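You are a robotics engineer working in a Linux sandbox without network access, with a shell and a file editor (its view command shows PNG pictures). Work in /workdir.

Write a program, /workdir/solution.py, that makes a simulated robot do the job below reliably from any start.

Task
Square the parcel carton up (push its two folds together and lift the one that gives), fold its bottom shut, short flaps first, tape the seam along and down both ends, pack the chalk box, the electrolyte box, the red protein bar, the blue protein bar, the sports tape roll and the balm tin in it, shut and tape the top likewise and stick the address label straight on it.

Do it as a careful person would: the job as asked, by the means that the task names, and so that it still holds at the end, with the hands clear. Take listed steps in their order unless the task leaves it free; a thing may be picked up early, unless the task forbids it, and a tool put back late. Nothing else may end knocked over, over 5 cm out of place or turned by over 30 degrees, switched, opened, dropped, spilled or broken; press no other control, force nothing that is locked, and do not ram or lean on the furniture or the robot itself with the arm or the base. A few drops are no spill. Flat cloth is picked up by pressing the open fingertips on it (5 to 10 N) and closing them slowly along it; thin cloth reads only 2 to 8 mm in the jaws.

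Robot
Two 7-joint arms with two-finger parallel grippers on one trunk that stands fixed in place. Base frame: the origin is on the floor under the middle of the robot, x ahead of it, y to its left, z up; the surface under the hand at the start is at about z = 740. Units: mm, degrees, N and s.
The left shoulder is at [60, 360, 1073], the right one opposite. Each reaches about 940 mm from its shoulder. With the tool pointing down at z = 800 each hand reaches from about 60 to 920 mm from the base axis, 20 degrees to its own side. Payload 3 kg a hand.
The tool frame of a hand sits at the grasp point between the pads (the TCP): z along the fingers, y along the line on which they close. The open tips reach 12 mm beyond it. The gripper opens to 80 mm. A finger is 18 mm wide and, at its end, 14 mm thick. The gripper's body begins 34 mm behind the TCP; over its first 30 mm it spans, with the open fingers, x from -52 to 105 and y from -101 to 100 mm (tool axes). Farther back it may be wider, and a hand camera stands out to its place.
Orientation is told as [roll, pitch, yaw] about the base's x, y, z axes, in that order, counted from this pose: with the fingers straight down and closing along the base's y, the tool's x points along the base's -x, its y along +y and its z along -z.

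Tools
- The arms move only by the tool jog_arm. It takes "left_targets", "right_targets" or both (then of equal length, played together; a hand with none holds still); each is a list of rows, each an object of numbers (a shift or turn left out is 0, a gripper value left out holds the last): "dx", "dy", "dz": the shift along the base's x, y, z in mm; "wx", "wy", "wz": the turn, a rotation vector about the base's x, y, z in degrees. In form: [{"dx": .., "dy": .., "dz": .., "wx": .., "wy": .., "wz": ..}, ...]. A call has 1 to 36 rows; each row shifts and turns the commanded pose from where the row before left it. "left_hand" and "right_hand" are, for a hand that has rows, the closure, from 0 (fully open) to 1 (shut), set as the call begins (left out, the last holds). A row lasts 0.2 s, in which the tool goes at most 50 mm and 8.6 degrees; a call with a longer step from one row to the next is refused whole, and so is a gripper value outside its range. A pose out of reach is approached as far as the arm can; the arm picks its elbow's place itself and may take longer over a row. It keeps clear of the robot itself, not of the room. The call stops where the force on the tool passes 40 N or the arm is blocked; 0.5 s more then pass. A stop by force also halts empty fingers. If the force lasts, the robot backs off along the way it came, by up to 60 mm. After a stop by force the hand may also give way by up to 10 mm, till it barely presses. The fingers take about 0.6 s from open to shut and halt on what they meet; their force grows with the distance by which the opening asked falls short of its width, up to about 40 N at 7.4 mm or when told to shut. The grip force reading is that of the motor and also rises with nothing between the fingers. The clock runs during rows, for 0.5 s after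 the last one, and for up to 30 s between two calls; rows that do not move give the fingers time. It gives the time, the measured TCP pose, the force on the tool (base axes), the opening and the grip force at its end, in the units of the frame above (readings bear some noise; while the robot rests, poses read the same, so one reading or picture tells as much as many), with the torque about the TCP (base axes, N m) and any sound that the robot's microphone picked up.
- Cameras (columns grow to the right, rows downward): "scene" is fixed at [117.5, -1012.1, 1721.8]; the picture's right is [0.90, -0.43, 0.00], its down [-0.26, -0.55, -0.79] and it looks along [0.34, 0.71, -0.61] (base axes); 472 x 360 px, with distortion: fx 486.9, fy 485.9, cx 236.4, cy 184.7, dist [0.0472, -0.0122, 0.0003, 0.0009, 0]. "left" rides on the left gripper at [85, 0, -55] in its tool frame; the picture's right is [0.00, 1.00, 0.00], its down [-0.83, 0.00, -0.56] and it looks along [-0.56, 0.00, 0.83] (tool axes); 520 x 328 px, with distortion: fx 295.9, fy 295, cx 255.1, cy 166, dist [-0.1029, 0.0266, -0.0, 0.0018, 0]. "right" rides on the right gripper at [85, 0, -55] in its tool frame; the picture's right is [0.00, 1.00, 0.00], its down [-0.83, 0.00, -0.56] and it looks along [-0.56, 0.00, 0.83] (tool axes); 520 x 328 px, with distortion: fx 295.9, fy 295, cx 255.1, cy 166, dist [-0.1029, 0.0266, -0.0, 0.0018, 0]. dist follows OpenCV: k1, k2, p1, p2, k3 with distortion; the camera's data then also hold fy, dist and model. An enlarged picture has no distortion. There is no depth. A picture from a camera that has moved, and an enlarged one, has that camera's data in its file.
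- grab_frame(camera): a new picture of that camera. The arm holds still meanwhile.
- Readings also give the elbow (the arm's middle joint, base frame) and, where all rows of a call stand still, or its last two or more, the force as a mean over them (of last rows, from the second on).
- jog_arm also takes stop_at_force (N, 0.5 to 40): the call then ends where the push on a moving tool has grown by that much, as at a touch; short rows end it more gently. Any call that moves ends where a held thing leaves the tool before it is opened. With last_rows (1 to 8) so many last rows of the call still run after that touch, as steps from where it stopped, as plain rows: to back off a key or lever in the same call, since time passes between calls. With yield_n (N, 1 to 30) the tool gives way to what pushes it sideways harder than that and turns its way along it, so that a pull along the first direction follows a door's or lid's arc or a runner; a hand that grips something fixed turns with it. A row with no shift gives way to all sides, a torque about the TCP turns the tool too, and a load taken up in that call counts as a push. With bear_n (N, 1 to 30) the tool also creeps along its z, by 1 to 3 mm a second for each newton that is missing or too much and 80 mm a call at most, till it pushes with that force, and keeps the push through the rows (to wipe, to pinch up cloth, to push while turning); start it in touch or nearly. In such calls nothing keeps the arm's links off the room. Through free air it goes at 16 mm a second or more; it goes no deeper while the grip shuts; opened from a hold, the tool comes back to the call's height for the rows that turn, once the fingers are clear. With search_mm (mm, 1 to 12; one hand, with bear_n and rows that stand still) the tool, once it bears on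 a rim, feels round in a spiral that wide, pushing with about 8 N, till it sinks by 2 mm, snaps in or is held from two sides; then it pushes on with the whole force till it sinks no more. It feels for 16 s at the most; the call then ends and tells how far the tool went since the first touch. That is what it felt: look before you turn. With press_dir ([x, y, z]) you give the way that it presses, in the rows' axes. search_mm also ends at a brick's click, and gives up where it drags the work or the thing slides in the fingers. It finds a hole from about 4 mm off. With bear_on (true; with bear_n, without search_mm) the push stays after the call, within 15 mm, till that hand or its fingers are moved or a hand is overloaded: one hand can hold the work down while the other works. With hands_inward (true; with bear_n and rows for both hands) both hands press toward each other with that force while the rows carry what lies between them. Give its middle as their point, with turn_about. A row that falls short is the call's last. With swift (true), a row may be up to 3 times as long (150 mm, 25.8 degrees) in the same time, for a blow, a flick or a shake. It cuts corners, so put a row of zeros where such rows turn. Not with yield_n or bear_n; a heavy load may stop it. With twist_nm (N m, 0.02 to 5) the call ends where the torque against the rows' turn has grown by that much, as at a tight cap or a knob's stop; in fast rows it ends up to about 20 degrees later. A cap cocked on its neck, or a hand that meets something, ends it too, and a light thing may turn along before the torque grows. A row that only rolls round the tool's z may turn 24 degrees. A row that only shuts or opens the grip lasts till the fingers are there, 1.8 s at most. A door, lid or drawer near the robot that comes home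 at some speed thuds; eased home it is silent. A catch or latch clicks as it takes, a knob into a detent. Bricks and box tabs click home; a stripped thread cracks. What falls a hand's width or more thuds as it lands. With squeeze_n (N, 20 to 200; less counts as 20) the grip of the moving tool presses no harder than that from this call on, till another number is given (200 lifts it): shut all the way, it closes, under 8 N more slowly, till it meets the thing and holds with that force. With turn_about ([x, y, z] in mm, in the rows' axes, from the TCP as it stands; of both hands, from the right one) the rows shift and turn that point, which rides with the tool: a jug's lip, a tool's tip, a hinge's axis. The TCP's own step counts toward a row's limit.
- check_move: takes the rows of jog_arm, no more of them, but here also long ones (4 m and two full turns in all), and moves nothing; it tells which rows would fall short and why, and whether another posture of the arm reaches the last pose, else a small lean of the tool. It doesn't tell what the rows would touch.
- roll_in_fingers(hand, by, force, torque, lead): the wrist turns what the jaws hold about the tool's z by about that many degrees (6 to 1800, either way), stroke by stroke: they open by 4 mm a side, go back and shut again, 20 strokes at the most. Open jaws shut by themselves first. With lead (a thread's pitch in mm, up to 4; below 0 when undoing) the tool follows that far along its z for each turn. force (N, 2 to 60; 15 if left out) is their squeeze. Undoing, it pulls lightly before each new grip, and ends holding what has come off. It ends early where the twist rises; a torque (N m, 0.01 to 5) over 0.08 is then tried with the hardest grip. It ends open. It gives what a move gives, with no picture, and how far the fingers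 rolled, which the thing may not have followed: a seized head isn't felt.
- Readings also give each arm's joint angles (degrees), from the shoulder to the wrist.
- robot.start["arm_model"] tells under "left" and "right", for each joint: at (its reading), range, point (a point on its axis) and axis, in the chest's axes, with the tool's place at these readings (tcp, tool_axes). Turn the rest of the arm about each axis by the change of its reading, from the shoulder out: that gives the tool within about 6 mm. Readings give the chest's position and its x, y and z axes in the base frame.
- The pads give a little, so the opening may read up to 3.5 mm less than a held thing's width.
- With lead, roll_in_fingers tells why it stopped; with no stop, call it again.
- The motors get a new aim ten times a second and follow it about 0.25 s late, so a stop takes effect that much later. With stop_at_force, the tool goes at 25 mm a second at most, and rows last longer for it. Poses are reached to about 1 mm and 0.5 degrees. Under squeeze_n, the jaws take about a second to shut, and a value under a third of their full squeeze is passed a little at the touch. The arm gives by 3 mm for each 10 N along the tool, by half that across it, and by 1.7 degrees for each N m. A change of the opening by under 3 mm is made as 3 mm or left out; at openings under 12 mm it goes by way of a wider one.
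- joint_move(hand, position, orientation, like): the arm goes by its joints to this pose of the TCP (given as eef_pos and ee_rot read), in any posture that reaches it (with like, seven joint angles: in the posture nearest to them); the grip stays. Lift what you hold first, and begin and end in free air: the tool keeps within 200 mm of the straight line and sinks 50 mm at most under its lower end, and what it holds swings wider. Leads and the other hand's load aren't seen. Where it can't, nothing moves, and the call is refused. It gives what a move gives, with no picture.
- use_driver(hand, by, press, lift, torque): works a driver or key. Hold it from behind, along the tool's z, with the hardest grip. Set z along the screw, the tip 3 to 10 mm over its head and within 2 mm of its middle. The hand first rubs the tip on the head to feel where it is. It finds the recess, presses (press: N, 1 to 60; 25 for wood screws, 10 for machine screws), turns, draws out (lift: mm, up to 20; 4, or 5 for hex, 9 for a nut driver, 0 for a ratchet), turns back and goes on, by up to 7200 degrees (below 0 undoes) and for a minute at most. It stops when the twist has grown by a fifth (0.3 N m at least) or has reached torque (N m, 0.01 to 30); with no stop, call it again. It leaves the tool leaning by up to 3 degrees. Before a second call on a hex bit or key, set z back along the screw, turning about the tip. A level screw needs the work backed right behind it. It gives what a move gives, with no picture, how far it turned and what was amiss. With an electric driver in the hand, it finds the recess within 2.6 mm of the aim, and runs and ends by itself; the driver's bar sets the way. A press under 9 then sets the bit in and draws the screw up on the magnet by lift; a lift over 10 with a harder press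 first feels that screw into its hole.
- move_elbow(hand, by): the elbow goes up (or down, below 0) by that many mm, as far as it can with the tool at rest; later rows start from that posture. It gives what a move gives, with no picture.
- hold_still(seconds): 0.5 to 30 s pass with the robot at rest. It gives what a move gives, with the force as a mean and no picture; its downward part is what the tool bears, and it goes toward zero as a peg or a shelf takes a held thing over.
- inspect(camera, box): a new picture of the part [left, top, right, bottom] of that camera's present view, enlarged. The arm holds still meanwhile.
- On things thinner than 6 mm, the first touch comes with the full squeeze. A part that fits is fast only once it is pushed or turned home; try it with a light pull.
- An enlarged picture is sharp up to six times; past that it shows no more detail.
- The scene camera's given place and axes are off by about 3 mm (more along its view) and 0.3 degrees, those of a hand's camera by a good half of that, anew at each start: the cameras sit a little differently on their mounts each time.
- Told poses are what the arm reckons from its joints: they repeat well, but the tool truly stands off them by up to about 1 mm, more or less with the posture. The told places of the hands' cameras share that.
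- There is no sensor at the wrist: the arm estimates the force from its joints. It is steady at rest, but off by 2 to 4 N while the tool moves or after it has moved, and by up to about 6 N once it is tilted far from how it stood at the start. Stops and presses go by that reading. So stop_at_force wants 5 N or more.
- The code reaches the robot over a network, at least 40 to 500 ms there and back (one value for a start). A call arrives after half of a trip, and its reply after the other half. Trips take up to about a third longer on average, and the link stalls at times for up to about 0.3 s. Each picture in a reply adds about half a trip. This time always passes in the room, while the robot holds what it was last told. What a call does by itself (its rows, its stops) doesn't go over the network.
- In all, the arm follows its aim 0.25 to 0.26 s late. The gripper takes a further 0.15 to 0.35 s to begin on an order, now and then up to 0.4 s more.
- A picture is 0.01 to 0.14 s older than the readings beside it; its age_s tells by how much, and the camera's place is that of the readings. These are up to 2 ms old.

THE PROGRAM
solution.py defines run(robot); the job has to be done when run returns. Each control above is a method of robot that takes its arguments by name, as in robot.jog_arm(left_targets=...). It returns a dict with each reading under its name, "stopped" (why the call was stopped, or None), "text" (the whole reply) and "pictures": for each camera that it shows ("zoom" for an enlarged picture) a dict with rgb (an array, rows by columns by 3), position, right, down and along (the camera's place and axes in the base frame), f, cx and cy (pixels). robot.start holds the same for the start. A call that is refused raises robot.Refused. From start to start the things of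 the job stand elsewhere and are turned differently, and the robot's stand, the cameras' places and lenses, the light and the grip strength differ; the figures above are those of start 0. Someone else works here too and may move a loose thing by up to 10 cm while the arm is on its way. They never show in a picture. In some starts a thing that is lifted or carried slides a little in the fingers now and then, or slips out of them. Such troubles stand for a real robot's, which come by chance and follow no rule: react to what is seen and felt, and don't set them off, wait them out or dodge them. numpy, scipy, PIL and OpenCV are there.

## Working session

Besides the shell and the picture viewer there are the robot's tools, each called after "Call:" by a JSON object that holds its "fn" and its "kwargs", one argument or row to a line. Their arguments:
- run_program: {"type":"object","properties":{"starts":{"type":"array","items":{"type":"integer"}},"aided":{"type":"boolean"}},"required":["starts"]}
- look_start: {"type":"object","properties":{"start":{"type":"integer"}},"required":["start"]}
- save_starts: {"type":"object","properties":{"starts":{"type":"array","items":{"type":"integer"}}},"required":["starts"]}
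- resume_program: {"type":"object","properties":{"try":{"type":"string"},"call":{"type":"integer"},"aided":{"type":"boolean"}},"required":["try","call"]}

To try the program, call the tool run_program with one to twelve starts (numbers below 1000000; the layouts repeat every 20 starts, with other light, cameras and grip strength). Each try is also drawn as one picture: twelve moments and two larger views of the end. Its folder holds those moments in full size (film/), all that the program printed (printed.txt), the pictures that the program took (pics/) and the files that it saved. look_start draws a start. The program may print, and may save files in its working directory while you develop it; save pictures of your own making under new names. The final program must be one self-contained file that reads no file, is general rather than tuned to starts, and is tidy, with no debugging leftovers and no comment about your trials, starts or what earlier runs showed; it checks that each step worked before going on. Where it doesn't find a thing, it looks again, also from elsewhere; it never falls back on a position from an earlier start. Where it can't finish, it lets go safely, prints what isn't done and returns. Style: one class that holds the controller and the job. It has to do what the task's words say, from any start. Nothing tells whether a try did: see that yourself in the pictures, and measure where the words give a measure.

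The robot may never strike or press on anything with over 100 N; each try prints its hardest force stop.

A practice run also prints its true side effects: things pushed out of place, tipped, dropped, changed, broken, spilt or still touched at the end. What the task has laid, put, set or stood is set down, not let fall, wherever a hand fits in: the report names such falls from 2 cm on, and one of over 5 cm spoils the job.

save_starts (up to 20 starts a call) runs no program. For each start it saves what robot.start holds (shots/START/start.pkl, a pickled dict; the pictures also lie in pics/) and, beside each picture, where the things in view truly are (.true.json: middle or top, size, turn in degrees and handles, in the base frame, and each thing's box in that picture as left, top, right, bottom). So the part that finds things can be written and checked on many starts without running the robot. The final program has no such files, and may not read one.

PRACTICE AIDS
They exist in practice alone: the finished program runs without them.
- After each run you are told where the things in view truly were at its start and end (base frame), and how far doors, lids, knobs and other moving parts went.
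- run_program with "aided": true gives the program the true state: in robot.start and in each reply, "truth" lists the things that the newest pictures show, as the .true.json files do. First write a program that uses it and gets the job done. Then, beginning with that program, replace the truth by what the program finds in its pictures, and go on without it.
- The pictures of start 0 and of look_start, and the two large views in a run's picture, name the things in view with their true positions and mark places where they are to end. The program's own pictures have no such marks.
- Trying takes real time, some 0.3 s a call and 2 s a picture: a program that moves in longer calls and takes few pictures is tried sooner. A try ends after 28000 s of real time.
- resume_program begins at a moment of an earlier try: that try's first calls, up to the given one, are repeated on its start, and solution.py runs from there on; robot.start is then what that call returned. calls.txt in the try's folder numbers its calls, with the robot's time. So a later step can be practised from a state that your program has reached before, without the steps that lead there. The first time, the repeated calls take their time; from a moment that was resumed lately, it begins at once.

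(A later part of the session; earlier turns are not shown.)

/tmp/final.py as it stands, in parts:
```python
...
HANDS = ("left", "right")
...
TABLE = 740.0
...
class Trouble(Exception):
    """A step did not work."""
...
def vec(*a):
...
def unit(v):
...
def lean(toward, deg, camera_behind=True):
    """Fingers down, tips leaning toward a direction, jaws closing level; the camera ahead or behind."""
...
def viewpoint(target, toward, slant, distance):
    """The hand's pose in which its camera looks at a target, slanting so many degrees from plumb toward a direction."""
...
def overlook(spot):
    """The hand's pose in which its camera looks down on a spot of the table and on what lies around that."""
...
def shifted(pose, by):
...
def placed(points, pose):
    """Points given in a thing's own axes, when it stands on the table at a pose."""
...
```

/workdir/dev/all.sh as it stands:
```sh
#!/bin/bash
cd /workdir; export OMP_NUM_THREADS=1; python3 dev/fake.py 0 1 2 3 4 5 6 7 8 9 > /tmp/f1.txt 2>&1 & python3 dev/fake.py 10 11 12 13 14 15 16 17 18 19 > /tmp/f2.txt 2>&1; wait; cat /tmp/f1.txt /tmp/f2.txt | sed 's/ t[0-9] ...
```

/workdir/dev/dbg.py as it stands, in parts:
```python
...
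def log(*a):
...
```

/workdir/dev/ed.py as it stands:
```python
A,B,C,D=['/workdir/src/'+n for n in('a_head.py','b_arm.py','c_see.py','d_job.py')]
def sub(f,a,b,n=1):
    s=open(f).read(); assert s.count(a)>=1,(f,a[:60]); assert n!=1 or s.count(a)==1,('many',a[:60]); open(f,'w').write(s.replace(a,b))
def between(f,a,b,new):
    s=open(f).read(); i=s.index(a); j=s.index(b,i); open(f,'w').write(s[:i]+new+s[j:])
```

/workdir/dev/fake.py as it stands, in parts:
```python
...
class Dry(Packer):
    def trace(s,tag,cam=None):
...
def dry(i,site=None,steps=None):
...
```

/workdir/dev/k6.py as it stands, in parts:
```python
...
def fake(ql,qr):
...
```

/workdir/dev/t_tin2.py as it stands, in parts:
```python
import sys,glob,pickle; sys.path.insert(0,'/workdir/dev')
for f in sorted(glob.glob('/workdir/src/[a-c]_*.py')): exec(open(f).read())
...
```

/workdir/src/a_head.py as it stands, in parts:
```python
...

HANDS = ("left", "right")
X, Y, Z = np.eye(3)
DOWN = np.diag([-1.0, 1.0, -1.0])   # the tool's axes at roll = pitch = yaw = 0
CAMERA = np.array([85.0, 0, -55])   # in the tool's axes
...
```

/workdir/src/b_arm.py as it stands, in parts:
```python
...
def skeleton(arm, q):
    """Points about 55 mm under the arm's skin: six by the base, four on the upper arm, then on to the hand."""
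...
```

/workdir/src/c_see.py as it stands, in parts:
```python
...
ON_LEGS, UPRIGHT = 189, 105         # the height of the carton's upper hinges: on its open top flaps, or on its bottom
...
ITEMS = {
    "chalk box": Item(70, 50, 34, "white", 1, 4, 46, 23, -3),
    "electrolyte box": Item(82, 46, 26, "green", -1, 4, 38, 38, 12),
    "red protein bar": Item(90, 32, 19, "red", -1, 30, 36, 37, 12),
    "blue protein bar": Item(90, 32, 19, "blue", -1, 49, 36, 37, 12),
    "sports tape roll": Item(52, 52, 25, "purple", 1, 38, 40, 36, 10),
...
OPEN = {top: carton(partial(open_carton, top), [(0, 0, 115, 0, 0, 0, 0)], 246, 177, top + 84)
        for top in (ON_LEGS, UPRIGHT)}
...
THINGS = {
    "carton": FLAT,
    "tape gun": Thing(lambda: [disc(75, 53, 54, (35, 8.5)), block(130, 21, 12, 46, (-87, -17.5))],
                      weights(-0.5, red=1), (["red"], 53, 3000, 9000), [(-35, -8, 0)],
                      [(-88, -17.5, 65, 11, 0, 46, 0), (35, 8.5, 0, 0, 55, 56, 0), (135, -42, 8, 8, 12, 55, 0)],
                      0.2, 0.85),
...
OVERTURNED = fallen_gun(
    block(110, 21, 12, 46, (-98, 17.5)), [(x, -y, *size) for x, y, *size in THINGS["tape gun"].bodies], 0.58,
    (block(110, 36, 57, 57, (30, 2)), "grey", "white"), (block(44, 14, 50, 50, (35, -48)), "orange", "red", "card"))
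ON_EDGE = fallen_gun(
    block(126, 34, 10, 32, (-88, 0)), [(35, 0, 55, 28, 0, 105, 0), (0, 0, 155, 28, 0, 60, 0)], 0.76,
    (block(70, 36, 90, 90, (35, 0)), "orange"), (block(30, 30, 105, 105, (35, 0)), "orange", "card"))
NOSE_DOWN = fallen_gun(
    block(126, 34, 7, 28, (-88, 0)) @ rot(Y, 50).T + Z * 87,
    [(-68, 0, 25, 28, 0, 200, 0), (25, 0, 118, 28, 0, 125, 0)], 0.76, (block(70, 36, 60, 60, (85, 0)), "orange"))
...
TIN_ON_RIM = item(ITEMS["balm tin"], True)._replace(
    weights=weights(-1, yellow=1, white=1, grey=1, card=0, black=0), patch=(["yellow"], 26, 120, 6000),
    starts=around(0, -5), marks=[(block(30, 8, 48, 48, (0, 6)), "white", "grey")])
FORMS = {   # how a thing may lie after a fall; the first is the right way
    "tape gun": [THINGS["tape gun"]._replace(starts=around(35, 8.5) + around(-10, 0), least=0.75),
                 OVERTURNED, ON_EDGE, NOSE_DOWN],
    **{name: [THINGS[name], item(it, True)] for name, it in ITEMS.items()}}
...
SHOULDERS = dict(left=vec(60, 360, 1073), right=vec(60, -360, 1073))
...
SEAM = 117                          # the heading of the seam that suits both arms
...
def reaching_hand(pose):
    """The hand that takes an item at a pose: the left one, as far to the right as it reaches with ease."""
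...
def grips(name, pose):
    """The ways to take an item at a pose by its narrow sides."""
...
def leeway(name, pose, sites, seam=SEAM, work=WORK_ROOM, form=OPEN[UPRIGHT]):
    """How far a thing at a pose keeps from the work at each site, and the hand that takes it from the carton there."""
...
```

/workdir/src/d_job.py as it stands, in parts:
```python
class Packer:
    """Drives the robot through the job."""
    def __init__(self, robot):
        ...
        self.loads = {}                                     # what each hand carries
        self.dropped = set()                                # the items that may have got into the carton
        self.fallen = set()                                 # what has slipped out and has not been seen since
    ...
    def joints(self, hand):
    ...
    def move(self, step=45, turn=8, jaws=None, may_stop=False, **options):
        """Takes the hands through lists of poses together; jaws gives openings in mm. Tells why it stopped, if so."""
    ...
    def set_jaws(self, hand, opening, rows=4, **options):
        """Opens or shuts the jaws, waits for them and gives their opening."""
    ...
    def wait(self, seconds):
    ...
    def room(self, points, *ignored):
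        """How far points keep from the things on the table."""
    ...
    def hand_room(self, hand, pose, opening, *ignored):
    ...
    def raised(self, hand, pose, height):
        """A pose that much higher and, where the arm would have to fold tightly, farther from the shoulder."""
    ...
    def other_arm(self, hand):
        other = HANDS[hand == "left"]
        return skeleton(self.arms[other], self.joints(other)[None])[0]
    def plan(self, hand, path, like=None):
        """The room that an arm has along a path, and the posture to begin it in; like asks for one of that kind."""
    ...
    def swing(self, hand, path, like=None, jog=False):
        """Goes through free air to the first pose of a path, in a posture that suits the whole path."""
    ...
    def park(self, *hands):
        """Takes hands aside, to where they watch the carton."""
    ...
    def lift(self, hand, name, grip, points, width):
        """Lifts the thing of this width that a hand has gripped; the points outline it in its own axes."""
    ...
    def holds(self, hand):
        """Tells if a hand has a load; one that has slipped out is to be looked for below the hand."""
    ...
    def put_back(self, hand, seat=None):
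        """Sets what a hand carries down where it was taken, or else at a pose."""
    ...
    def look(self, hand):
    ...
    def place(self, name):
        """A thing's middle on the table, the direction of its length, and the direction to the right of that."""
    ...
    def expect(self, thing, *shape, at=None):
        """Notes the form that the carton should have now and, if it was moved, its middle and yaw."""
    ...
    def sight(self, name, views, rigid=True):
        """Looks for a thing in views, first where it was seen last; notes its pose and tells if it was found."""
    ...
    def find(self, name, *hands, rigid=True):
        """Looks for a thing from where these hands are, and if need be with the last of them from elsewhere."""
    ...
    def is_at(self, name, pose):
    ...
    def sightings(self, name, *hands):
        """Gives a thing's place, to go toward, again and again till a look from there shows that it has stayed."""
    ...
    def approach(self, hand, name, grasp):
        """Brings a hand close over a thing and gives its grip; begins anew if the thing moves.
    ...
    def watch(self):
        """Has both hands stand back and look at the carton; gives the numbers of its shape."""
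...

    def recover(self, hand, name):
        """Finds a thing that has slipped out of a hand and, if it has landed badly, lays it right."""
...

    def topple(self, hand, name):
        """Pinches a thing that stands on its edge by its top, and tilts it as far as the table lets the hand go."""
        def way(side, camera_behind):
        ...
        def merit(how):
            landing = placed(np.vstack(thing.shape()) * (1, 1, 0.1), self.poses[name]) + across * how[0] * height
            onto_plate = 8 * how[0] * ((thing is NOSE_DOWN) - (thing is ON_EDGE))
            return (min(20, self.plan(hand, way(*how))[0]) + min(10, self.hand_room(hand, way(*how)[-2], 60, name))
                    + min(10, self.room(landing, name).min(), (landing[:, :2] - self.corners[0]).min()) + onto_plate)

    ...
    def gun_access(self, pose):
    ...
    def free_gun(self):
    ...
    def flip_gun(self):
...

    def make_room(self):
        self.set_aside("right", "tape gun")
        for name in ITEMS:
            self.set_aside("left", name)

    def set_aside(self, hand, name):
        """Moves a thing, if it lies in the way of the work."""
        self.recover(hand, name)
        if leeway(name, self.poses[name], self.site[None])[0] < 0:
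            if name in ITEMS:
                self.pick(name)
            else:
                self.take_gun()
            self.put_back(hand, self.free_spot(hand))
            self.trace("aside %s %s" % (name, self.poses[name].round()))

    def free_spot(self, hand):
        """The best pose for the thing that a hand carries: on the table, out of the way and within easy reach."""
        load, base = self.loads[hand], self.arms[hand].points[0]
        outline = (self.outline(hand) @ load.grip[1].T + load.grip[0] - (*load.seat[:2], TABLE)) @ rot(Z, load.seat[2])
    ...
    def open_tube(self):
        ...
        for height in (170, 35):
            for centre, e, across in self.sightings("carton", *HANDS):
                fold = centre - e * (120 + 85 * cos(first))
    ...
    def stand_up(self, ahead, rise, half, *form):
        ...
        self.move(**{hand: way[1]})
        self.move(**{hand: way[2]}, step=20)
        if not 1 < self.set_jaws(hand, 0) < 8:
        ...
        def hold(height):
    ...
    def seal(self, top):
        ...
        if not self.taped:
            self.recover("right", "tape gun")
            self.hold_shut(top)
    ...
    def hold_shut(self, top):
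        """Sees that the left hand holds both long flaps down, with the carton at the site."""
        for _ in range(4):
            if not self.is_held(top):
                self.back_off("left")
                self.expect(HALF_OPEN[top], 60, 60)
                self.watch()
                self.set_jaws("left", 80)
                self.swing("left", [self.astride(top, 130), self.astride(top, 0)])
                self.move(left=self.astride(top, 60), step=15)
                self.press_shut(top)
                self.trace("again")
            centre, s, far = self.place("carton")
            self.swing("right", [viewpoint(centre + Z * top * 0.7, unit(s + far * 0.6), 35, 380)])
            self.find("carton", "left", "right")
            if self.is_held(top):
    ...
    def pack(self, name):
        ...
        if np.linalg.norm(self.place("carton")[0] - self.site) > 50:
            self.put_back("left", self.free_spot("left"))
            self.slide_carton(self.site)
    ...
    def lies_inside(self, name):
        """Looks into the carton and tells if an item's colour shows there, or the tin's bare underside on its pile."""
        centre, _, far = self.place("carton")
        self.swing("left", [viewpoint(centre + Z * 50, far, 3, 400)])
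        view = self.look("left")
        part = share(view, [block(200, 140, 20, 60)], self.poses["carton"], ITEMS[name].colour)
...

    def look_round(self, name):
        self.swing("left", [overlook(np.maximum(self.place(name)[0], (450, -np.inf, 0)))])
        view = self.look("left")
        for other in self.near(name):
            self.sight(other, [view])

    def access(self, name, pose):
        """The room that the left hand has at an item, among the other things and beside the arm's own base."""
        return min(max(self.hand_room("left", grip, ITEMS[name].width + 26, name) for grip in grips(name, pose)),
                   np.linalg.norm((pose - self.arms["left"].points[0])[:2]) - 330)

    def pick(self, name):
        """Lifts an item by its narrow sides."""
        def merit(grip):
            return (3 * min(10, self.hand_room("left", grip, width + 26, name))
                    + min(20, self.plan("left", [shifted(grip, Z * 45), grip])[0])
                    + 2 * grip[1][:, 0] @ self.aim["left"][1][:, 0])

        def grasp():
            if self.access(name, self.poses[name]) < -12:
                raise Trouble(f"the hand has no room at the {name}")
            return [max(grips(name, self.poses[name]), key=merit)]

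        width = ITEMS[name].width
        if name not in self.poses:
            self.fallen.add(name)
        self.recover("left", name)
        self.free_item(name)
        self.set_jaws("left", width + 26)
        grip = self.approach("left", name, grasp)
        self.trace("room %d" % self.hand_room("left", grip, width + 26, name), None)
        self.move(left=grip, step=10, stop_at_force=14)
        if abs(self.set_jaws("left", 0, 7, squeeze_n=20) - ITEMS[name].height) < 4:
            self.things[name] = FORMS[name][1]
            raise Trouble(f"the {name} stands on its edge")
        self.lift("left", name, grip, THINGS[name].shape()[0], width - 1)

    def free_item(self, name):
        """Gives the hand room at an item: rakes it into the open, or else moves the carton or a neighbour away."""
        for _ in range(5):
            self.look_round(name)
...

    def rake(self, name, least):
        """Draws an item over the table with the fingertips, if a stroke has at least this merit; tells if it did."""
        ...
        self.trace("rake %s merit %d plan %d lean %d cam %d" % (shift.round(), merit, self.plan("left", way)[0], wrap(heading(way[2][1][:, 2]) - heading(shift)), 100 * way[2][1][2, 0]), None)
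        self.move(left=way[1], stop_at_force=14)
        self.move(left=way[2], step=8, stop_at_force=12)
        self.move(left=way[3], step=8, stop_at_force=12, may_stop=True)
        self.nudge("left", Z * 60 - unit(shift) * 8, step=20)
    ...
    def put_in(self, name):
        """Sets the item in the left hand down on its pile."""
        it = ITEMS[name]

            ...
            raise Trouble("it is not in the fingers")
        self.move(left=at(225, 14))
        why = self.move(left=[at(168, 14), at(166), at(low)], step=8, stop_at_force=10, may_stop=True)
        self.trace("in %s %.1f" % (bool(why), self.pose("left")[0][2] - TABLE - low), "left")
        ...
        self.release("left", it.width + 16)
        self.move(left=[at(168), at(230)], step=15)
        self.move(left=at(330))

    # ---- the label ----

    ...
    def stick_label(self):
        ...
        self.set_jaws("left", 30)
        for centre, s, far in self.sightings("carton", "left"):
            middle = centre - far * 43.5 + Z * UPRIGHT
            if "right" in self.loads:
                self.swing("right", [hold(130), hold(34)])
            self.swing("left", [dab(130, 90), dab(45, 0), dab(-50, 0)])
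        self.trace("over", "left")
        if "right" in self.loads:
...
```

```bash
cd /workdir; cat > /tmp/e2.py <<'EOF'
import sys; sys.path.insert(0,'/workdir/dev')
from ed import *
sub(D,'''        self.dropped = set()  ''','''        self.packing = "left"                               # the hand that handled an item last
        self.dropped = set()  ''')
between(D,'    def recover(self, hand, name):','    def topple(','''    def recover(self, name):
        """Finds a thing that has slipped out of a hand and, if it has landed badly, lays it right."""
        if self.things[name].shape is not THINGS[name].shape:
            self.fallen.add(name)
        for _ in range(5):
            if name in self.fallen:
                hand = self.hand_for(name)
                self.set_jaws(hand, 80)
                self.find(name, hand)
            if self.things[name].shape not in (THINGS[name].shape, OVERTURNED.shape):
                if not self.make_way(name):
                    self.topple(self.hand_for(name), name)
            elif name == "tape gun" and self.gun_access(self.poses[name]) < -4:
                self.free_gun()
            elif self.things[name] is OVERTURNED:
                self.flip_gun()
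            else:
                return
            self.fallen.add(name)
        raise Trouble(f"the {name} does not come to lie the right way")

    def hand_for(self, name):
        """The hand that is to handle a thing; if the other one handled the last item, that stands back."""
        if name not in ITEMS:
            return "right"
        hand = reaching_hand(self.poses[name]) if name in self.poses else "left"
        if hand != self.packing:
            self.park(self.packing)
        self.packing = hand
        return hand

''')
sub(D,'onto_plate = 8 * how[0] * ((thing is NOSE_DOWN) - (thing is ON_EDGE))','right_way = 8 * how[0] * ((thing is NOSE_DOWN) - (thing is ON_EDGE or thing is TIN_ON_RIM))')
sub(D,'.min()) + onto_plate)','.min()) + right_way)')
between(D,'    def make_room(self):','    def free_spot(','''    def make_room(self):
        for name in ("tape gun", *ITEMS):
            self.set_aside(name)

    def set_aside(self, name):
        """Moves a thing, if it lies in the way of the work."""
        self.recover(name)
        if leeway(name, self.poses[name], self.site[None])[0] < 0:
            if name in ITEMS:
                self.pick(name)
            else:
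                self.take_gun()
            self.put_aside(self.packing if name in ITEMS else "right")
            self.trace("aside %s %s" % (name, self.poses[name].round()))

    def put_aside(self, hand):
        self.put_back(hand, self.free_spot(hand))

''')
sub(D,'self.recover("right", "tape gun")','self.recover("tape gun")',2)
sub(D,'self.set_aside("right", "tape gun")','self.set_aside("tape gun")')
sub(D,'self.put_back("left", self.free_spot("left"))','self.put_aside(self.packing)',2)
sub(D,'''        self.swing("left", [viewpoint(centre + Z * 50, far, 3, 400)])
        view = self.look("left")''','''        self.swing(self.packing, [viewpoint(centre + Z * 50, far, 3, 400)])
        view = self.look(self.packing)''')
between(D,'    def look_round(self, name):','    def free_item(','''    def look_round(self, name):
        hand = self.hand_for(name)
        self.swing(hand, [overlook(np.maximum(self.place(name)[0], (450, -np.inf, 0)))])
        view = self.look(hand)
        for other in self.near(name):
            self.sight(other, [view])

    def access(self, name, pose):
        """The room that a hand has at an item, among the other things and beside the arm's own base."""
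        hand = reaching_hand(pose)
        return min(max(self.hand_room(hand, grip, ITEMS[name].width + 26, name) for grip in grips(name, pose)),
                   np.linalg.norm((pose - self.arms[hand].points[0])[:2]) - 330)

    def pick(self, name):
        """Lifts an item by its narrow sides."""
        def merit(grip):
            return (3 * min(10, self.hand_room(hand, grip, width + 26, name))
                    + min(20, self.plan(hand, [shifted(grip, Z * 45), grip])[0])
                    + 2 * grip[1][:, 0] @ self.aim[hand][1][:, 0])

        def grasp():
            if self.access(name, self.poses[name]) < -12:
                raise Trouble(f"the hand has no room at the {name}")
            return [max(grips(name, self.poses[name]), key=merit)]

        width = ITEMS[name].width
        if name not in self.poses:
            self.fallen.add(name)
        self.recover(name)
        self.free_item(name)
        hand = self.hand_for(name)
        self.set_jaws(hand, width + 26)
        grip = self.approach(hand, name, grasp)
        self.trace("room %s %d" % (hand, self.hand_room(hand, grip, width + 26, name)), None)
        self.move(**{hand: grip}, step=10, stop_at_force=14)
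        if abs(self.set_jaws(hand, 0, 7, squeeze_n=20) - ITEMS[name].height) < 4:
            self.things[name] = FORMS[name][1]
            raise Trouble(f"the {name} stands on its edge")
        self.lift(hand, name, grip, THINGS[name].shape()[0], width - 1)

''')
s=open(D).read(); i=s.index('    def rake(self'); j=s.index('    # ---- the label')
import re
t=s[i:j]
t=t.replace('"left"','hand')
t=t.replace('self.move(left=way[1],','self.move(**{hand: way[1]},').replace('self.move(left=way[2],','self.move(**{hand: way[2]},').replace('self.move(left=way[3],','self.move(**{hand: way[3]},')
t=t.replace('self.move(left=self.raised(hand, self.aim[hand], 130))','self.move(**{hand: self.raised(hand, self.aim[hand], 130)})')
t=t.replace('        self.set_jaws(hand, 14)\n','        hand = self.hand_for(name)\n        self.set_jaws(hand, 14)\n')
t=t.replace('self.move(left=at(225, 14))','self.move(**{hand: at(225, 14)})').replace('self.move(left=[at(168, 14), at(166), at(low)],','self.move(**{hand: [at(168, 14), at(166), at(low)]},')
t=t.replace('self.move(left=[at(168), at(230)],','self.move(**{hand: [at(168), at(230)]},').replace('self.move(left=at(330))','self.move(**{hand: at(330)})')
t=t.replace('"""Sets the item in the left hand down on its pile."""\n        it = ITEMS[name]','"""Sets the item that was picked down on its pile."""\n        it, hand = ITEMS[name], self.packing')
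t=t.replace('self.sightings("carton", *HANDS)','self.sightings("carton", hand, OTHER[hand])')
assert 'left' not in t
s=s[:i]+t+s[j:]
s=s.replace('HANDS[hand == "left"]','OTHER[hand]')
open(D,'w').write(s)
sub(D,'''        other = OTHER[hand]
        return skeleton(self.arms[other], self.joints(other)[None])[0]''','''        return skeleton(self.arms[OTHER[hand]], self.joints(OTHER[hand])[None])[0]''')
sub(A,'HANDS = ("left", "right")\n','HANDS = ("left", "right")\nOTHER = dict(left="right", right="left")\n')
# label aim
sub(D,'''        for centre, s, far in self.sightings("carton", "left"):
            middle = centre - far * 43.5 + Z * UPRIGHT
            if "right" in self.loads:
                self.swing("right", [hold(130), hold(34)])
            self.swing("left", [dab(130, 90), dab(45, 0), dab(-50, 0)])
''','''        for _ in range(4):
            seat, (centre, s, far) = self.poses["carton"], self.place("carton")
            middle = centre - far * 43.5 + Z * UPRIGHT
            if "right" in self.loads:
                self.swing("right", [hold(130), hold(34)])
            self.swing("left", [dab(130, 90), dab(45, 0), dab(-50, 0)])
            if self.sight("carton", [self.look("left")]) and self.is_at("carton", seat):
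                break
            self.watch()
        else:
            raise Trouble("the carton does not stay in one place")
        self.poses["carton"] = seat     # one close view tells that it has stayed, but two tell its yaw better
''')
EOF
python3 /tmp/e2.py && grep -n "recover(\|set_aside(\|HANDS\[" src/d_job.py; cp /tmp/f1.txt /tmp/f1.old 2>/dev/null; cp /tmp/f2.txt /tmp/f2.old 2>/dev/null; time dev/all.sh
```

```text
406:    def recover(self, name):
554:            self.set_aside(name)
556:    def set_aside(self, name):
558:        self.recover(name)
861:            self.recover("tape gun")
898:        self.set_aside("tape gun")
969:        self.recover("tape gun")
1167:        self.recover(name)
0 site [530. -20.] room 87 reach 0 spot 53 30 aside tape gun [ 480. -380. -77.] spot 59 30 aside chalk box [480. 500. -91.] spot 56 30 slid open_tube.l.carton/arm=-19 tape.r.JOINT=8 put_in.l.carton/arm=-6
1 site [510. -45.] room 94 reach 0 spot 63 30 aside chalk box [620. 380. -9.] spot 50 30 aside blue protein bar [560. 220. 24.] slid open_tube.l.carton/arm=-17 tape.r.JOINT=7 put_in.l.carton/arm=-13
2 site [580. -15.] room 97 reach 0 slid open_tube.l.carton/arm=-12 pick.l.JOINT=4 put_in.l.carton/arm=-6
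3 site [520. -40.] room 48 reach 5 spot 55 30 aside red protein bar [ 600. 300. -101.] slid open_tube.l.blue=-3 open_tube.l.carton/arm=-19 tape.r.JOINT=6 put_in.l.carton/arm=-6
4 site [520. -20.] room 24 reach 2 spot 40 30 aside tape gun [ 600. -320. -28.] slid spot 41 30 open_tube.l.carton/arm=-1 tape.r.JOINT=8 tape.r.ARMS=0 put_in.l.carton/arm=-6
5 site [580. -35.] room 102 reach 0 slid open_tube.l.carton/arm=-11 put_in.l.carton/arm=-6
6 site [475. -45.] room 19 reach 0 spot 45 30 aside tape gun [ 740. -340. 2.] spot 45 30 spot 65 30 rake [116. -31. 0.] merit 32 plan 4 lean -180 cam 49 put_back.r.JOINT=5 open_tube.l.blue=-5 open_tube.l.carton/arm=-18 fold_short.l.JOINT=9 tape.r.JOINT=6 tape.r.ARMS=1 put_in.l.carton/arm=-8 rake.l.JOINT=5 rake.l.red=-8
7 site [485. -35.] room 17 reach 4 spot 52 30 aside tape gun [ 700. -400. 29.] spot 54 30 rake [116. -31. 0.] merit 32 plan 6 lean -180 cam 49 slid open_tube.l.carton/arm=-17 tape.r.JOINT=7 tape.r.ARMS=-1 pick.l.JOINT=5 put_in.l.carton/arm=-10 rake.l.JOINT=6 rake.l.red=-8
8 site [580. -45.] room 63 reach 0 put_in.l.carton/arm=-6
9 site [480. -35.] room 14 reach 3 spot 45 30 aside tape gun [ 720. -280. 2.] rake [21. 77. 0.] merit 30 plan 35 lean -89 cam -37 spot 62 30 aside chalk box [640. 340. 108.] spot 45 30 spot 65 30 rake [104. 60. 0.] merit 28 plan 11 lean 90 cam 78 slid put_back.r.JOINT=6 rake.l.chalk=-22 rake.l.red=-7 open_tube.l.blue=-3 open_tube.l.carton/arm=-0 fold_short.l.JOINT=9 tape.r.JOINT=7 tape.r.ARMS=-1 put_in.l.carton/arm=-6
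10 site [530. -45.] room 111 reach 0 spot 60 30 aside chalk box [640. 320. 159.] slid open_tube.l.blue=-4 open_tube.l.carton/arm=-6 tape.r.JOINT=7 put_in.l.carton/arm=-12
11 site [525. -30.] room 77 reach 13 spot 59 30 aside chalk box [ 640. 360. -161.] rake [-39. -10. 0.] merit 34 plan 39 lean -180 cam 50 spot 30 30 aside blue protein bar [480. 340. -64.] rake.l.blue=-8 stand_up.l.ARMS=-0 tape.r.JOINT=8 put_in.l.carton/arm=-9
12 site [580. -20.] room 90 reach 0 slid open_tube.l.red=-12 open_tube.l.blue=-16 open_tube.l.carton/arm=-16 pick.l.JOINT=6 put_in.l.carton/arm=-11
13 site [480. -35.] room 14 reach 3 spot 39 30 aside tape gun [ 740. -340. 2.] spot 61 30 aside electrolyte box [600. 260. 123.] slid spot 39 30 rake [100. 0. 0.] merit 33 plan 10 lean -180 cam 49 open_tube.l.carton/arm=-19 fold_short.l.JOINT=9 tape.r.JOINT=7 tape.r.ARMS=-1 put_in.l.carton/arm=-10 rake.l.balm=-11
14 site [480. -40.] room 14 reach 0 spot 27 30 aside tape gun [ 780. -280. -6.] spot 27 30 slid open_tube.l.carton/arm=-18 fold_short.l.JOINT=9 tape.r.JOINT=7 tape.r.ARMS=1 put_in.l.carton/arm=-10
15 site [530. -45.] room 105 reach 0 spot 52 30 aside red protein bar [580. 360. -88.] slid open_tube.l.carton/arm=-18 tape.r.JOINT=7 put_in.l.carton/arm=-7
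16 site [520. -20.] room 24 reach 2 spot 40 30 aside tape gun [ 600. -320. -28.] slid spot 41 30 rake [ 39. -10. 0.] merit 34 plan 12 lean -180 cam 49 rake [60. 0. 0.] merit 34 plan 11 lean -180 cam 49 open_tube.l.carton/arm=-11 tape.r.JOINT=8 tape.r.ARMS=0 rake.l.chalk=-20 rake.l.red=-8 pick.l.JOINT=5 put_in.l.carton/arm=-12
17 site [530. -20.] room 26 reach 0 spot 37 30 aside tape gun [ 500. -380. -54.] spot 55 30 open_tube.l.carton/arm=-14 tape.r.JOINT=8 put_in.l.carton/arm=-6
18 site [530. -45.] room 85 reach 0 spot 60 30 aside tape gun [ 620. -380. 7.] spot 43 30 aside red protein bar [540. 420. 81.] spot 60 30 slid open_tube.l.sports=-4 tape.r.JOINT=7 put_in.l.carton/arm=-6
19 site [490. -30.] room 21 reach 1 rake [80. 0. 0.] merit 33 plan 13 lean -180 cam 49 open_tube.l.carton/arm=-19 tape.r.JOINT=7 tape.r.ARMS=-2 put_in.l.carton/arm=-5 rake.l.sports=-14
real	4m15.201s
user	8m10.501s
sys	0m3.914s
```

```bash
cd /workdir; cat > dev/t_right.py <<'EOF'
"""dry run of pack with items lying on the right"""
import sys
src=open('/workdir/dev/fake.py').read().split("if __name__")[0]; exec(src)
for i in map(int,sys.argv[1:]):
    rng=np.random.default_rng(i)
    r,b=dry(i,steps=2); b.expect(OPEN[UPRIGHT],0,0,0,0,at=(b.site,SEAM)); b.park(*HANDS)
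    for name in ITEMS:
        del b.poses[name]
        while True:
            p=vec(rng.uniform(330,850),rng.uniform(-450,0),rng.uniform(0,180))
            if reaching_hand(p)=='right' and b.room(placed(THINGS[name].shape()[0],p)).min()>5: break
        b.poses[name]=p; r.low={}; b.notes=[]
        try: b.pack(name)
        except Trouble as e: b.notes.append('TROUBLE '+str(e)); b.poses.pop(name,None); b.loads={}; b.park(*HANDS)
        bad=[f'{w}.{h}.{n.split()[0] if "/" not in n else n}={v:.0f}' for (w,h,n),v in r.low.items() if v<(9 if n=='JOINT' else 2 if n=='ARMS' else 0) and n not in ITEMS]
        print(i,b.site[:2],name.split()[0],p.round(),b.packing,*[n.split(' merit')[0] for n in b.notes],*bad,flush=True)
EOF
export OMP_NUM_THREADS=1; python3 dev/t_right.py 0 2 6 > /tmp/r1.txt 2>&1 & python3 dev/t_right.py 18 9 4 > /tmp/r2.txt 2>&1; wait; cat /tmp/r1.txt /tmp/r2.txt | tr -s ' '
```

```text
0 [530. -20.] chalk [ 661. -329. 7.] right rake [40. 69. 0.] rake.r.label=-1 put_in.r.carton/arm=-3
0 [530. -20.] electrolyte [816. -83. 0.] right way [-68. 18. 0.] -50 0 spot 40 30 put_in.r.carton/arm=-2
0 [530. -20.] red [ 650. -277. 179.] right
0 [530. -20.] blue [ 840. -142. 117.] right way [35. 61. 0.] -17 0 rake [-52. -30. 0.] spot 24 30
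0 [530. -20.] sports [ 688. -275. 24.] right put_in.r.carton/arm=-4
0 [530. -20.] balm [ 705. -214. 56.] right
2 [580. -15.] chalk [ 378. -180. 131.] right put_in.r.carton/arm=-2 lies_inside.r.JOINT=2
2 [580. -15.] electrolyte [ 428. -425. 49.] right put_in.r.carton/arm=-1 lies_inside.r.JOINT=2
2 [580. -15.] red [ 672. -197. 27.] right way [35. 61. 0.] -22 0 spot 56 30 pick.r.tape=-5 lies_inside.r.JOINT=2
2 [580. -15.] blue [ 772. -160. 73.] right way [-18. 68. 0.] -58 0 spot 64 30 lies_inside.r.JOINT=2
2 [580. -15.] sports [ 599. -183. 155.] right way [-18. 68. 0.] -58 0 spot 65 30 lies_inside.r.JOINT=4
2 [580. -15.] balm [ 761. -226. 125.] right lies_inside.r.JOINT=2
6 [475. -45.] chalk [ 610. -296. 66.] right put_in.r.carton/arm=-3
6 [475. -45.] electrolyte [ 394. -427. 153.] right pick.r.JOINT=6 put_in.r.carton/arm=-2
6 [475. -45.] red [ 394. -366. 90.] right pick.r.JOINT=-183
6 [475. -45.] blue [ 518. -310. 159.] right pick.r.label=-5
6 [475. -45.] sports [ 795. -423. 43.] right put_in.r.carton/arm=-1
6 [475. -45.] balm [ 408. -337. 151.] right pick.r.JOINT=8
18 [530. -45.] chalk [ 665. -190. 86.] right way [ 0. 100. 0.] -46 0 spot 65 30 put_in.r.carton/arm=-2
18 [530. -45.] electrolyte [ 394. -309. 133.] right pick.r.JOINT=9 put_in.r.carton/arm=-1
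18 [530. -45.] red [ 655. -163. 23.] right way [ 34. 126. 0.] -64 0 spot 64 30
18 [530. -45.] blue [ 809. -391. 68.] right pick.r.tape=-2
18 [530. -45.] sports [ 616. -176. 99.] right way [ 65. 113. 0.] -66 0 spot 65 30
18 [530. -45.] balm [ 784. -302. 113.] right
9 [480. -35.] chalk [ 557. -232. 12.] right way [49. 49. 0.] -22 0 spot 33 30 put_in.r.carton/arm=-2
9 [480. -35.] electrolyte [ 742. -362. 11.] right TROUBLE the hand has no room at the electrolyte box
9 [480. -35.] red [ 448. -280. 112.] right
9 [480. -35.] blue [ 737. -415. 168.] right
9 [480. -35.] sports [ 640. -182. 48.] right way [26. 97. 0.] -63 0 spot 42 29 pick.r.JOINT=8 put_back.r.JOINT=7
9 [480. -35.] balm [ 369. -447. 32.] right rake [ 28. -28. 0.]
4 [520. -20.] chalk [ 372. -177. 68.] right put_in.r.carton/arm=-4
4 [520. -20.] electrolyte [ 747. -371. 157.] right rake [ 50. -87. 0.] rake.r.tape=-9 put_in.r.carton/arm=-1
4 [520. -20.] red [ 422. -176. 127.] left rake [-87. 50. 0.]
4 [520. -20.] blue [ 589. -228. 90.] right way [49. 49. 0.] -22 0 spot 50 30 pick.r.JOINT=9
4 [520. -20.] sports [ 828. -293. 40.] right put_in.r.carton/arm=-2
4 [520. -20.] balm [ 601. -161. 169.] right way [26. 97. 0.] -59 0 spot 59 30
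```

```bash
cd /workdir; cat > /tmp/e3.py <<'EOF'
import sys; sys.path.insert(0,'/workdir/dev')
from ed import *
sub(D,'''        centre, _, far = self.place("carton")
        self.swing(self.packing, [viewpoint(centre + Z * 50, far, 3, 400)])
        view = self.look(self.packing)''','''        hand, (centre, _, far) = self.hand_for(name), self.place("carton")
        self.swing(hand, [viewpoint(centre + Z * 50, far, 3, 400)])
        view = self.look(hand)''')
EOF
python3 /tmp/e3.py; cat > dev/e_right.py <<'EOF'

def _rng(self, k): return np.random.default_rng(int(self.robot.start['pictures']['left']['rgb'].astype(np.int64).sum()) + 1000 * int(k))
_pi = Packer.put_in
def _put_in(self, name):
    rng = _rng(self, 7); done = vars(self).setdefault('botched', set())
    if name in (list(ITEMS)[rng.integers(0, 5)], 'balm tin') and name not in done and self.packing == 'left':
        done.add(name); rng = _rng(self, len(name))
        for _ in range(400):
            p = vec(rng.uniform(450, 800), rng.uniform(-350, -40), TABLE); u = unit((p - SHOULDERS['left']) * (1, 1, 0))
            at = (p + Z * 110, lean(u, 45))
            if reaching_hand(p + Y * 20) == 'right' and self.room(p[None] + Z * 5)[0] > 70 and self.hand_room('left', at, 80) > 10 and self.plan('left', [shifted(at, Z * 100), at])[0] > 5:
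                self.swing('left', [shifted(at, Z * 100), at]); self.move(left=at, may_stop=True)
                self.set_jaws('left', 80, squeeze_n=200); self.wait(1); self.holds('left'); log('ASTRAY', name, p[:2].round())
                raise Trouble('test')
    _pi(self, name)
Packer.put_in = _put_in
EOF
python3 dev/mk.py set='MAXT=8' extra=dev/e_right.py
```

```text
(no output)
```

Call:
{"fn": "run_program", "kwargs": {
  "starts": [238,244,235,236,240,242,245,246,228,229,230,232],
  "aided": true
}}

```text
start 238: the program ran to its end; ended at 1791 s after 849 calls; force stops 0; side effects: none; picture: runs/104_start238/film.png
truly, at the start (base frame, mm): parcel carton middle [532.0, 140.0, 742.0], turned -83.0 degrees; chalk box middle [754.0, 201.0, 757.0], turned 104.0 degrees; parcel carton inside top [487.0, 135.0, 828.0], turned -83.0 degrees; electrolyte box middle [747.0, 309.0, 753.0], turned 172.0 degrees; red protein bar middle [758.0, 43.0, 749.0], turned 81.0 degrees; blue protein bar middle [461.0, 391.0, 749.0], turned 127.0 degrees; sports tape roll middle [568.0, 330.0, 752.0], turned -148.0 degrees; balm tin middle [664.0, 422.0, 751.0], turned -153.0 degrees; address label middle [691.0, -513.0, 815.0], turned -107.0 degrees; red tape gun middle [593.0, -247.0, 769.0], turned 7.0 degrees; parcel carton back top flap middle [644.0, -18.0, 752.0], turned to 0.0 degrees (shut 90.0, open 0.0); parcel carton right wall middle [555.0, -64.0, 745.0], turned to 2.0 degrees (shut 90.0, open 0.0); parcel carton back wall middle [551.0, -29.0, 752.0], turned to 178.0 degrees (shut 90.0, open 0.0); leaflet middle [931.0, -73.0, 873.0], turned -91.0 degrees; parcel carton right bottom flap middle [466.0, -74.0, 745.0], turned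 to -0.0 degrees (shut 90.0, open 0.0); parcel carton left bottom flap middle [438.0, 165.0, 749.0], turned to 0.0 degrees (shut 90.0, open 0.0)
truly, at the end (base frame, mm): parcel carton middle [614.0, 36.0, 792.0], turned -63.0 degrees; address label middle [497.0, -22.0, 845.0], turned 26.0 degrees; parcel carton left top flap middle [501.0, 67.0, 839.0], turned to 89.9 degrees (shut 90.0, open 0.0)
truly, parts that move: parcel carton back top flap turns from 90 (shut) to 0 (open) degrees: 0 at the start, -2.4 to 90.3 on the way, 90.2 at the end; parcel carton right wall turns from 90 (shut) to 0 (open) degrees: 2 at the start, 2 to 133 on the way, 89.9 at the end; parcel carton back wall turns from 90 (shut) to 0 (open) degrees: 178 at the start, 47 to 178 on the way, 90.1 at the end; parcel carton right bottom flap turns from 90 (shut) to 0 (open) degrees: -0 at the start, -0.4 to 119.7 on the way, 89.7 at the end; parcel carton left bottom flap turns from 90 (shut) to 0 (open) degrees: 0 at the start, -0.2 to 120.4 on the way, 89.7 at the end; parcel carton right top flap turns from 90 (shut) to 0 (open) degrees: -0 at the start, -0 to 120.2 on the way, 89.9 at the end; parcel carton back bottom flap turns from 90 (shut) to 0 (open) degrees: 0 at the start, -2.2 to 90.3 on the way, 90 at the end; parcel carton front top flap turns from 90 (shut) to 0 (open) degrees: 0 at the start, -2 to 90.3 on the way, 90.2 at the end
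Trouble in trying to pack the chalk box: stopped in row 5 (left hand): the held thing left the tool; the commanded pose is now the measured one
Trouble in trying to pack the electrolyte box: test
Trouble in trying to pack the blue protein bar: stopped in row 5 (left hand): the held thing left the tool; the commanded pose is now the measured one
Trouble in trying to pack the balm tin: test
The parcel is packed, taped and labelled.

start 244: the program ran to its end; ended at 1350 s after 685 calls; force stops 1, the hardest at 40 N; side effects: none; picture: runs/104_start244/film.png
truly, at the start (base frame, mm): parcel carton middle [488.0, 65.0, 742.0], turned -90.0 degrees; chalk box middle [519.0, 475.0, 757.0], turned 150.0 degrees; parcel carton inside top [443.0, 65.0, 828.0], turned -90.0 degrees; electrolyte box middle [626.0, 402.0, 753.0], turned -99.0 degrees; red protein bar middle [570.0, 239.0, 749.0], turned -102.0 degrees; blue protein bar middle [410.0, 431.0, 749.0], turned -109.0 degrees; sports tape roll middle [677.0, 268.0, 752.0], turned -38.0 degrees; balm tin middle [513.0, 369.0, 751.0], turned -104.0 degrees; address label middle [563.0, -465.0, 815.0], turned -90.0 degrees; parcel carton back wall middle [488.0, -105.0, 752.0], turned to 178.0 degrees (shut 90.0, open 0.0); parcel carton back top flap middle [582.0, -105.0, 752.0], turned to 0.0 degrees (shut 90.0, open 0.0); parcel carton right wall middle [488.0, -140.0, 745.0], turned to 2.0 degrees (shut 90.0, open 0.0); parcel carton back bottom flap middle [394.0, -105.0, 752.0], turned to 0.0 degrees (shut 90.0, open 0.0); parcel carton right bottom flap middle [398.0, -140.0, 745.0], turned to -0.0 degrees (shut 90.0, open 0.0); red tape gun middle [487.0, -306.0, 769.0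], turned 2.0 degrees; parcel carton front top flap middle [582.0, 65.0, 742.0], turned to 0.0 degrees (shut 90.0, open 0.0)
truly, at the end (base frame, mm): parcel carton middle [610.0, 17.0, 792.0], turned -61.0 degrees; address label middle [496.0, -45.0, 845.0], turned 29.0 degrees
truly, parts that move: parcel carton back wall turns from 90 (shut) to 0 (open) degrees: 178 at the start, 46.7 to 178 on the way, 90.1 at the end; parcel carton back top flap turns from 90 (shut) to 0 (open) degrees: 0 at the start, -2.5 to 90.3 on the way, 90.2 at the end; parcel carton right wall turns from 90 (shut) to 0 (open) degrees: 2 at the start, 2 to 133.3 on the way, 89.9 at the end; parcel carton back bottom flap turns from 90 (shut) to 0 (open) degrees: 0 at the start, -2.4 to 90.3 on the way, 90 at the end; parcel carton right bottom flap turns from 90 (shut) to 0 (open) degrees: -0 at the start, -0.6 to 119.3 on the way, 89.7 at the end; parcel carton front top flap turns from 90 (shut) to 0 (open) degrees: 0 at the start, -1.5 to 90.3 on the way, 90.2 at the end; parcel carton right top flap turns from 90 (shut) to 0 (open) degrees: -0 at the start, -0 to 120.4 on the way, 89.9 at the end; parcel carton front bottom flap turns from 90 (shut) to 0 (open) degrees: 0 at the start, -2 to 90.3 on the way, 90 at the end
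Trouble in trying to pack the chalk box: stopped in row 1 (left hand): the force on the tool passed its limit at 40 N (the readings are from after the stop); the commanded pose is now the measured one
The parcel is packed, taped and labelled.

start 235: the program ran to its end; ended at 1494 s after 676 calls; force stops 0; side effects: none; picture: runs/104_start235/film.png
truly, at the start (base frame, mm): parcel carton middle [551.0, -26.0, 742.0], turned -58.0 degrees; chalk box middle [803.0, 107.0, 757.0], turned -80.0 degrees; parcel carton inside top [513.0, -50.0, 828.0], turned -58.0 degrees; electrolyte box middle [591.0, 251.0, 753.0], turned 12.0 degrees; red protein bar middle [687.0, 169.0, 749.0], turned -88.0 degrees; blue protein bar middle [665.0, 428.0, 749.0], turned -173.0 degrees; sports tape roll middle [441.0, 266.0, 752.0], turned 55.0 degrees; balm tin middle [491.0, 371.0, 751.0], turned 150.0 degrees; address label middle [545.0, -510.0, 815.0], turned -111.0 degrees; parcel carton back bottom flap middle [561.0, -220.0, 752.0], turned to 0.0 degrees (shut 90.0, open 0.0); parcel carton back wall middle [641.0, -171.0, 752.0], turned to 178.0 degrees (shut 90.0, open 0.0); parcel carton right bottom flap middle [583.0, -248.0, 745.0], turned to -0.0 degrees (shut 90.0, open 0.0); parcel carton left top flap middle [609.0, 51.0, 749.0], turned to 0.0 degrees (shut 90.0, open 0.0); red tape gun middle [673.0, -353.0, 769.0], turned 3.0 degrees; parcel carton front top flap middle [631.0, 23.0, 742.0], turned to 0.0 degrees (shut 90.0, open 0.0); parcel carton back top flap middle [720.0, -122.0, 752.0], turned to 0.0 degrees (shut 90.0, open 0.0)
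truly, at the end (base frame, mm): parcel carton middle [615.0, -6.0, 792.0], turned -62.0 degrees; address label middle [498.0, -65.0, 845.0], turned 28.0 degrees
truly, parts that move: parcel carton back bottom flap turns from 90 (shut) to 0 (open) degrees: 0 at the start, -2.4 to 90.3 on the way, 90 at the end; parcel carton back wall turns from 90 (shut) to 0 (open) degrees: 178 at the start, 46.8 to 178 on the way, 90.1 at the end; parcel carton right bottom flap turns from 90 (shut) to 0 (open) degrees: -0 at the start, -0.1 to 120.1 on the way, 89.7 at the end; parcel carton left top flap turns from 90 (shut) to 0 (open) degrees: 0 at the start, 0 to 119.5 on the way, 89.9 at the end; parcel carton front top flap turns from 90 (shut) to 0 (open) degrees: 0 at the start, -2.2 to 90.3 on the way, 90.2 at the end; parcel carton back top flap turns from 90 (shut) to 0 (open) degrees: 0 at the start, -2.8 to 90.3 on the way, 90.2 at the end; parcel carton left wall turns from 90 (shut) to 0 (open) degrees: 2 at the start, 2 to 133.2 on the way, 89.9 at the end; parcel carton left bottom flap turns from 90 (shut) to 0 (open) degrees: 0 at the start, -0.3 to 120.3 on the way, 89.7 at the end
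The parcel is packed, taped and labelled.

start 236: the program ran to its end; ended at 1481 s after 755 calls; force stops 0; side effects: none; picture: runs/104_start236/film.png
truly, at the start (base frame, mm): parcel carton middle [488.0, 65.0, 742.0], turned -90.0 degrees; chalk box middle [370.0, 416.0, 757.0], turned 121.0 degrees; parcel carton inside top [443.0, 65.0, 828.0], turned -90.0 degrees; electrolyte box middle [720.0, 254.0, 753.0], turned 173.0 degrees; red protein bar middle [347.0, 294.0, 749.0], turned 64.0 degrees; blue protein bar middle [645.0, 397.0, 749.0], turned 117.0 degrees; sports tape roll middle [460.0, 467.0, 752.0], turned -81.0 degrees; balm tin middle [559.0, 424.0, 751.0], turned 13.0 degrees; address label middle [563.0, -465.0, 815.0], turned -90.0 degrees; parcel carton back bottom flap middle [394.0, -105.0, 752.0], turned to 0.0 degrees (shut 90.0, open 0.0); parcel carton back wall middle [488.0, -105.0, 752.0], turned to 178.0 degrees (shut 90.0, open 0.0); parcel carton right bottom flap middle [398.0, -140.0, 745.0], turned to -0.0 degrees (shut 90.0, open 0.0); parcel carton front bottom flap middle [394.0, 65.0, 742.0], turned to 0.0 degrees (shut 90.0, open 0.0); parcel carton left bottom flap middle [398.0, 100.0, 749.0], turned to 0.0 degrees (shut 90.0, open 0.0); parcel carton left wall middle [488.0, 100.0, 749.0], turned to 2.0 degrees (shut 90.0, open 0.0); parcel carton back top flap middle [582.0, -105.0, 752.0], turned to 0.0 degrees (shut 90.0, open 0.0)
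truly, at the end (base frame, mm): parcel carton middle [610.0, 15.0, 792.0], turned -62.0 degrees; address label middle [493.0, -43.0, 845.0], turned 28.0 degrees
truly, parts that move: parcel carton back bottom flap turns from 90 (shut) to 0 (open) degrees: 0 at the start, -2.2 to 90.3 on the way, 90 at the end; parcel carton back wall turns from 90 (shut) to 0 (open) degrees: 178 at the start, 47.3 to 178 on the way, 90.1 at the end; parcel carton right bottom flap turns from 90 (shut) to 0 (open) degrees: -0 at the start, -0.1 to 120 on the way, 89.7 at the end; parcel carton front bottom flap turns from 90 (shut) to 0 (open) degrees: 0 at the start, -2.9 to 90.3 on the way, 90 at the end; parcel carton left bottom flap turns from 90 (shut) to 0 (open) degrees: 0 at the start, -0.1 to 120.8 on the way, 89.7 at the end; parcel carton left wall turns from 90 (shut) to 0 (open) degrees: 2 at the start, 2 to 132.7 on the way, 89.9 at the end; parcel carton back top flap turns from 90 (shut) to 0 (open) degrees: 0 at the start, -3.8 to 90.3 on the way, 90.2 at the end; parcel carton right wall turns from 90 (shut) to 0 (open) degrees: 2 at the start, 2 to 132.7 on the way, 89.9 at the end
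Trouble in trying to tape the bottom: stopped (right hand): the held thing left the tool; the commanded pose is now the measured one
The parcel is packed, taped and labelled.

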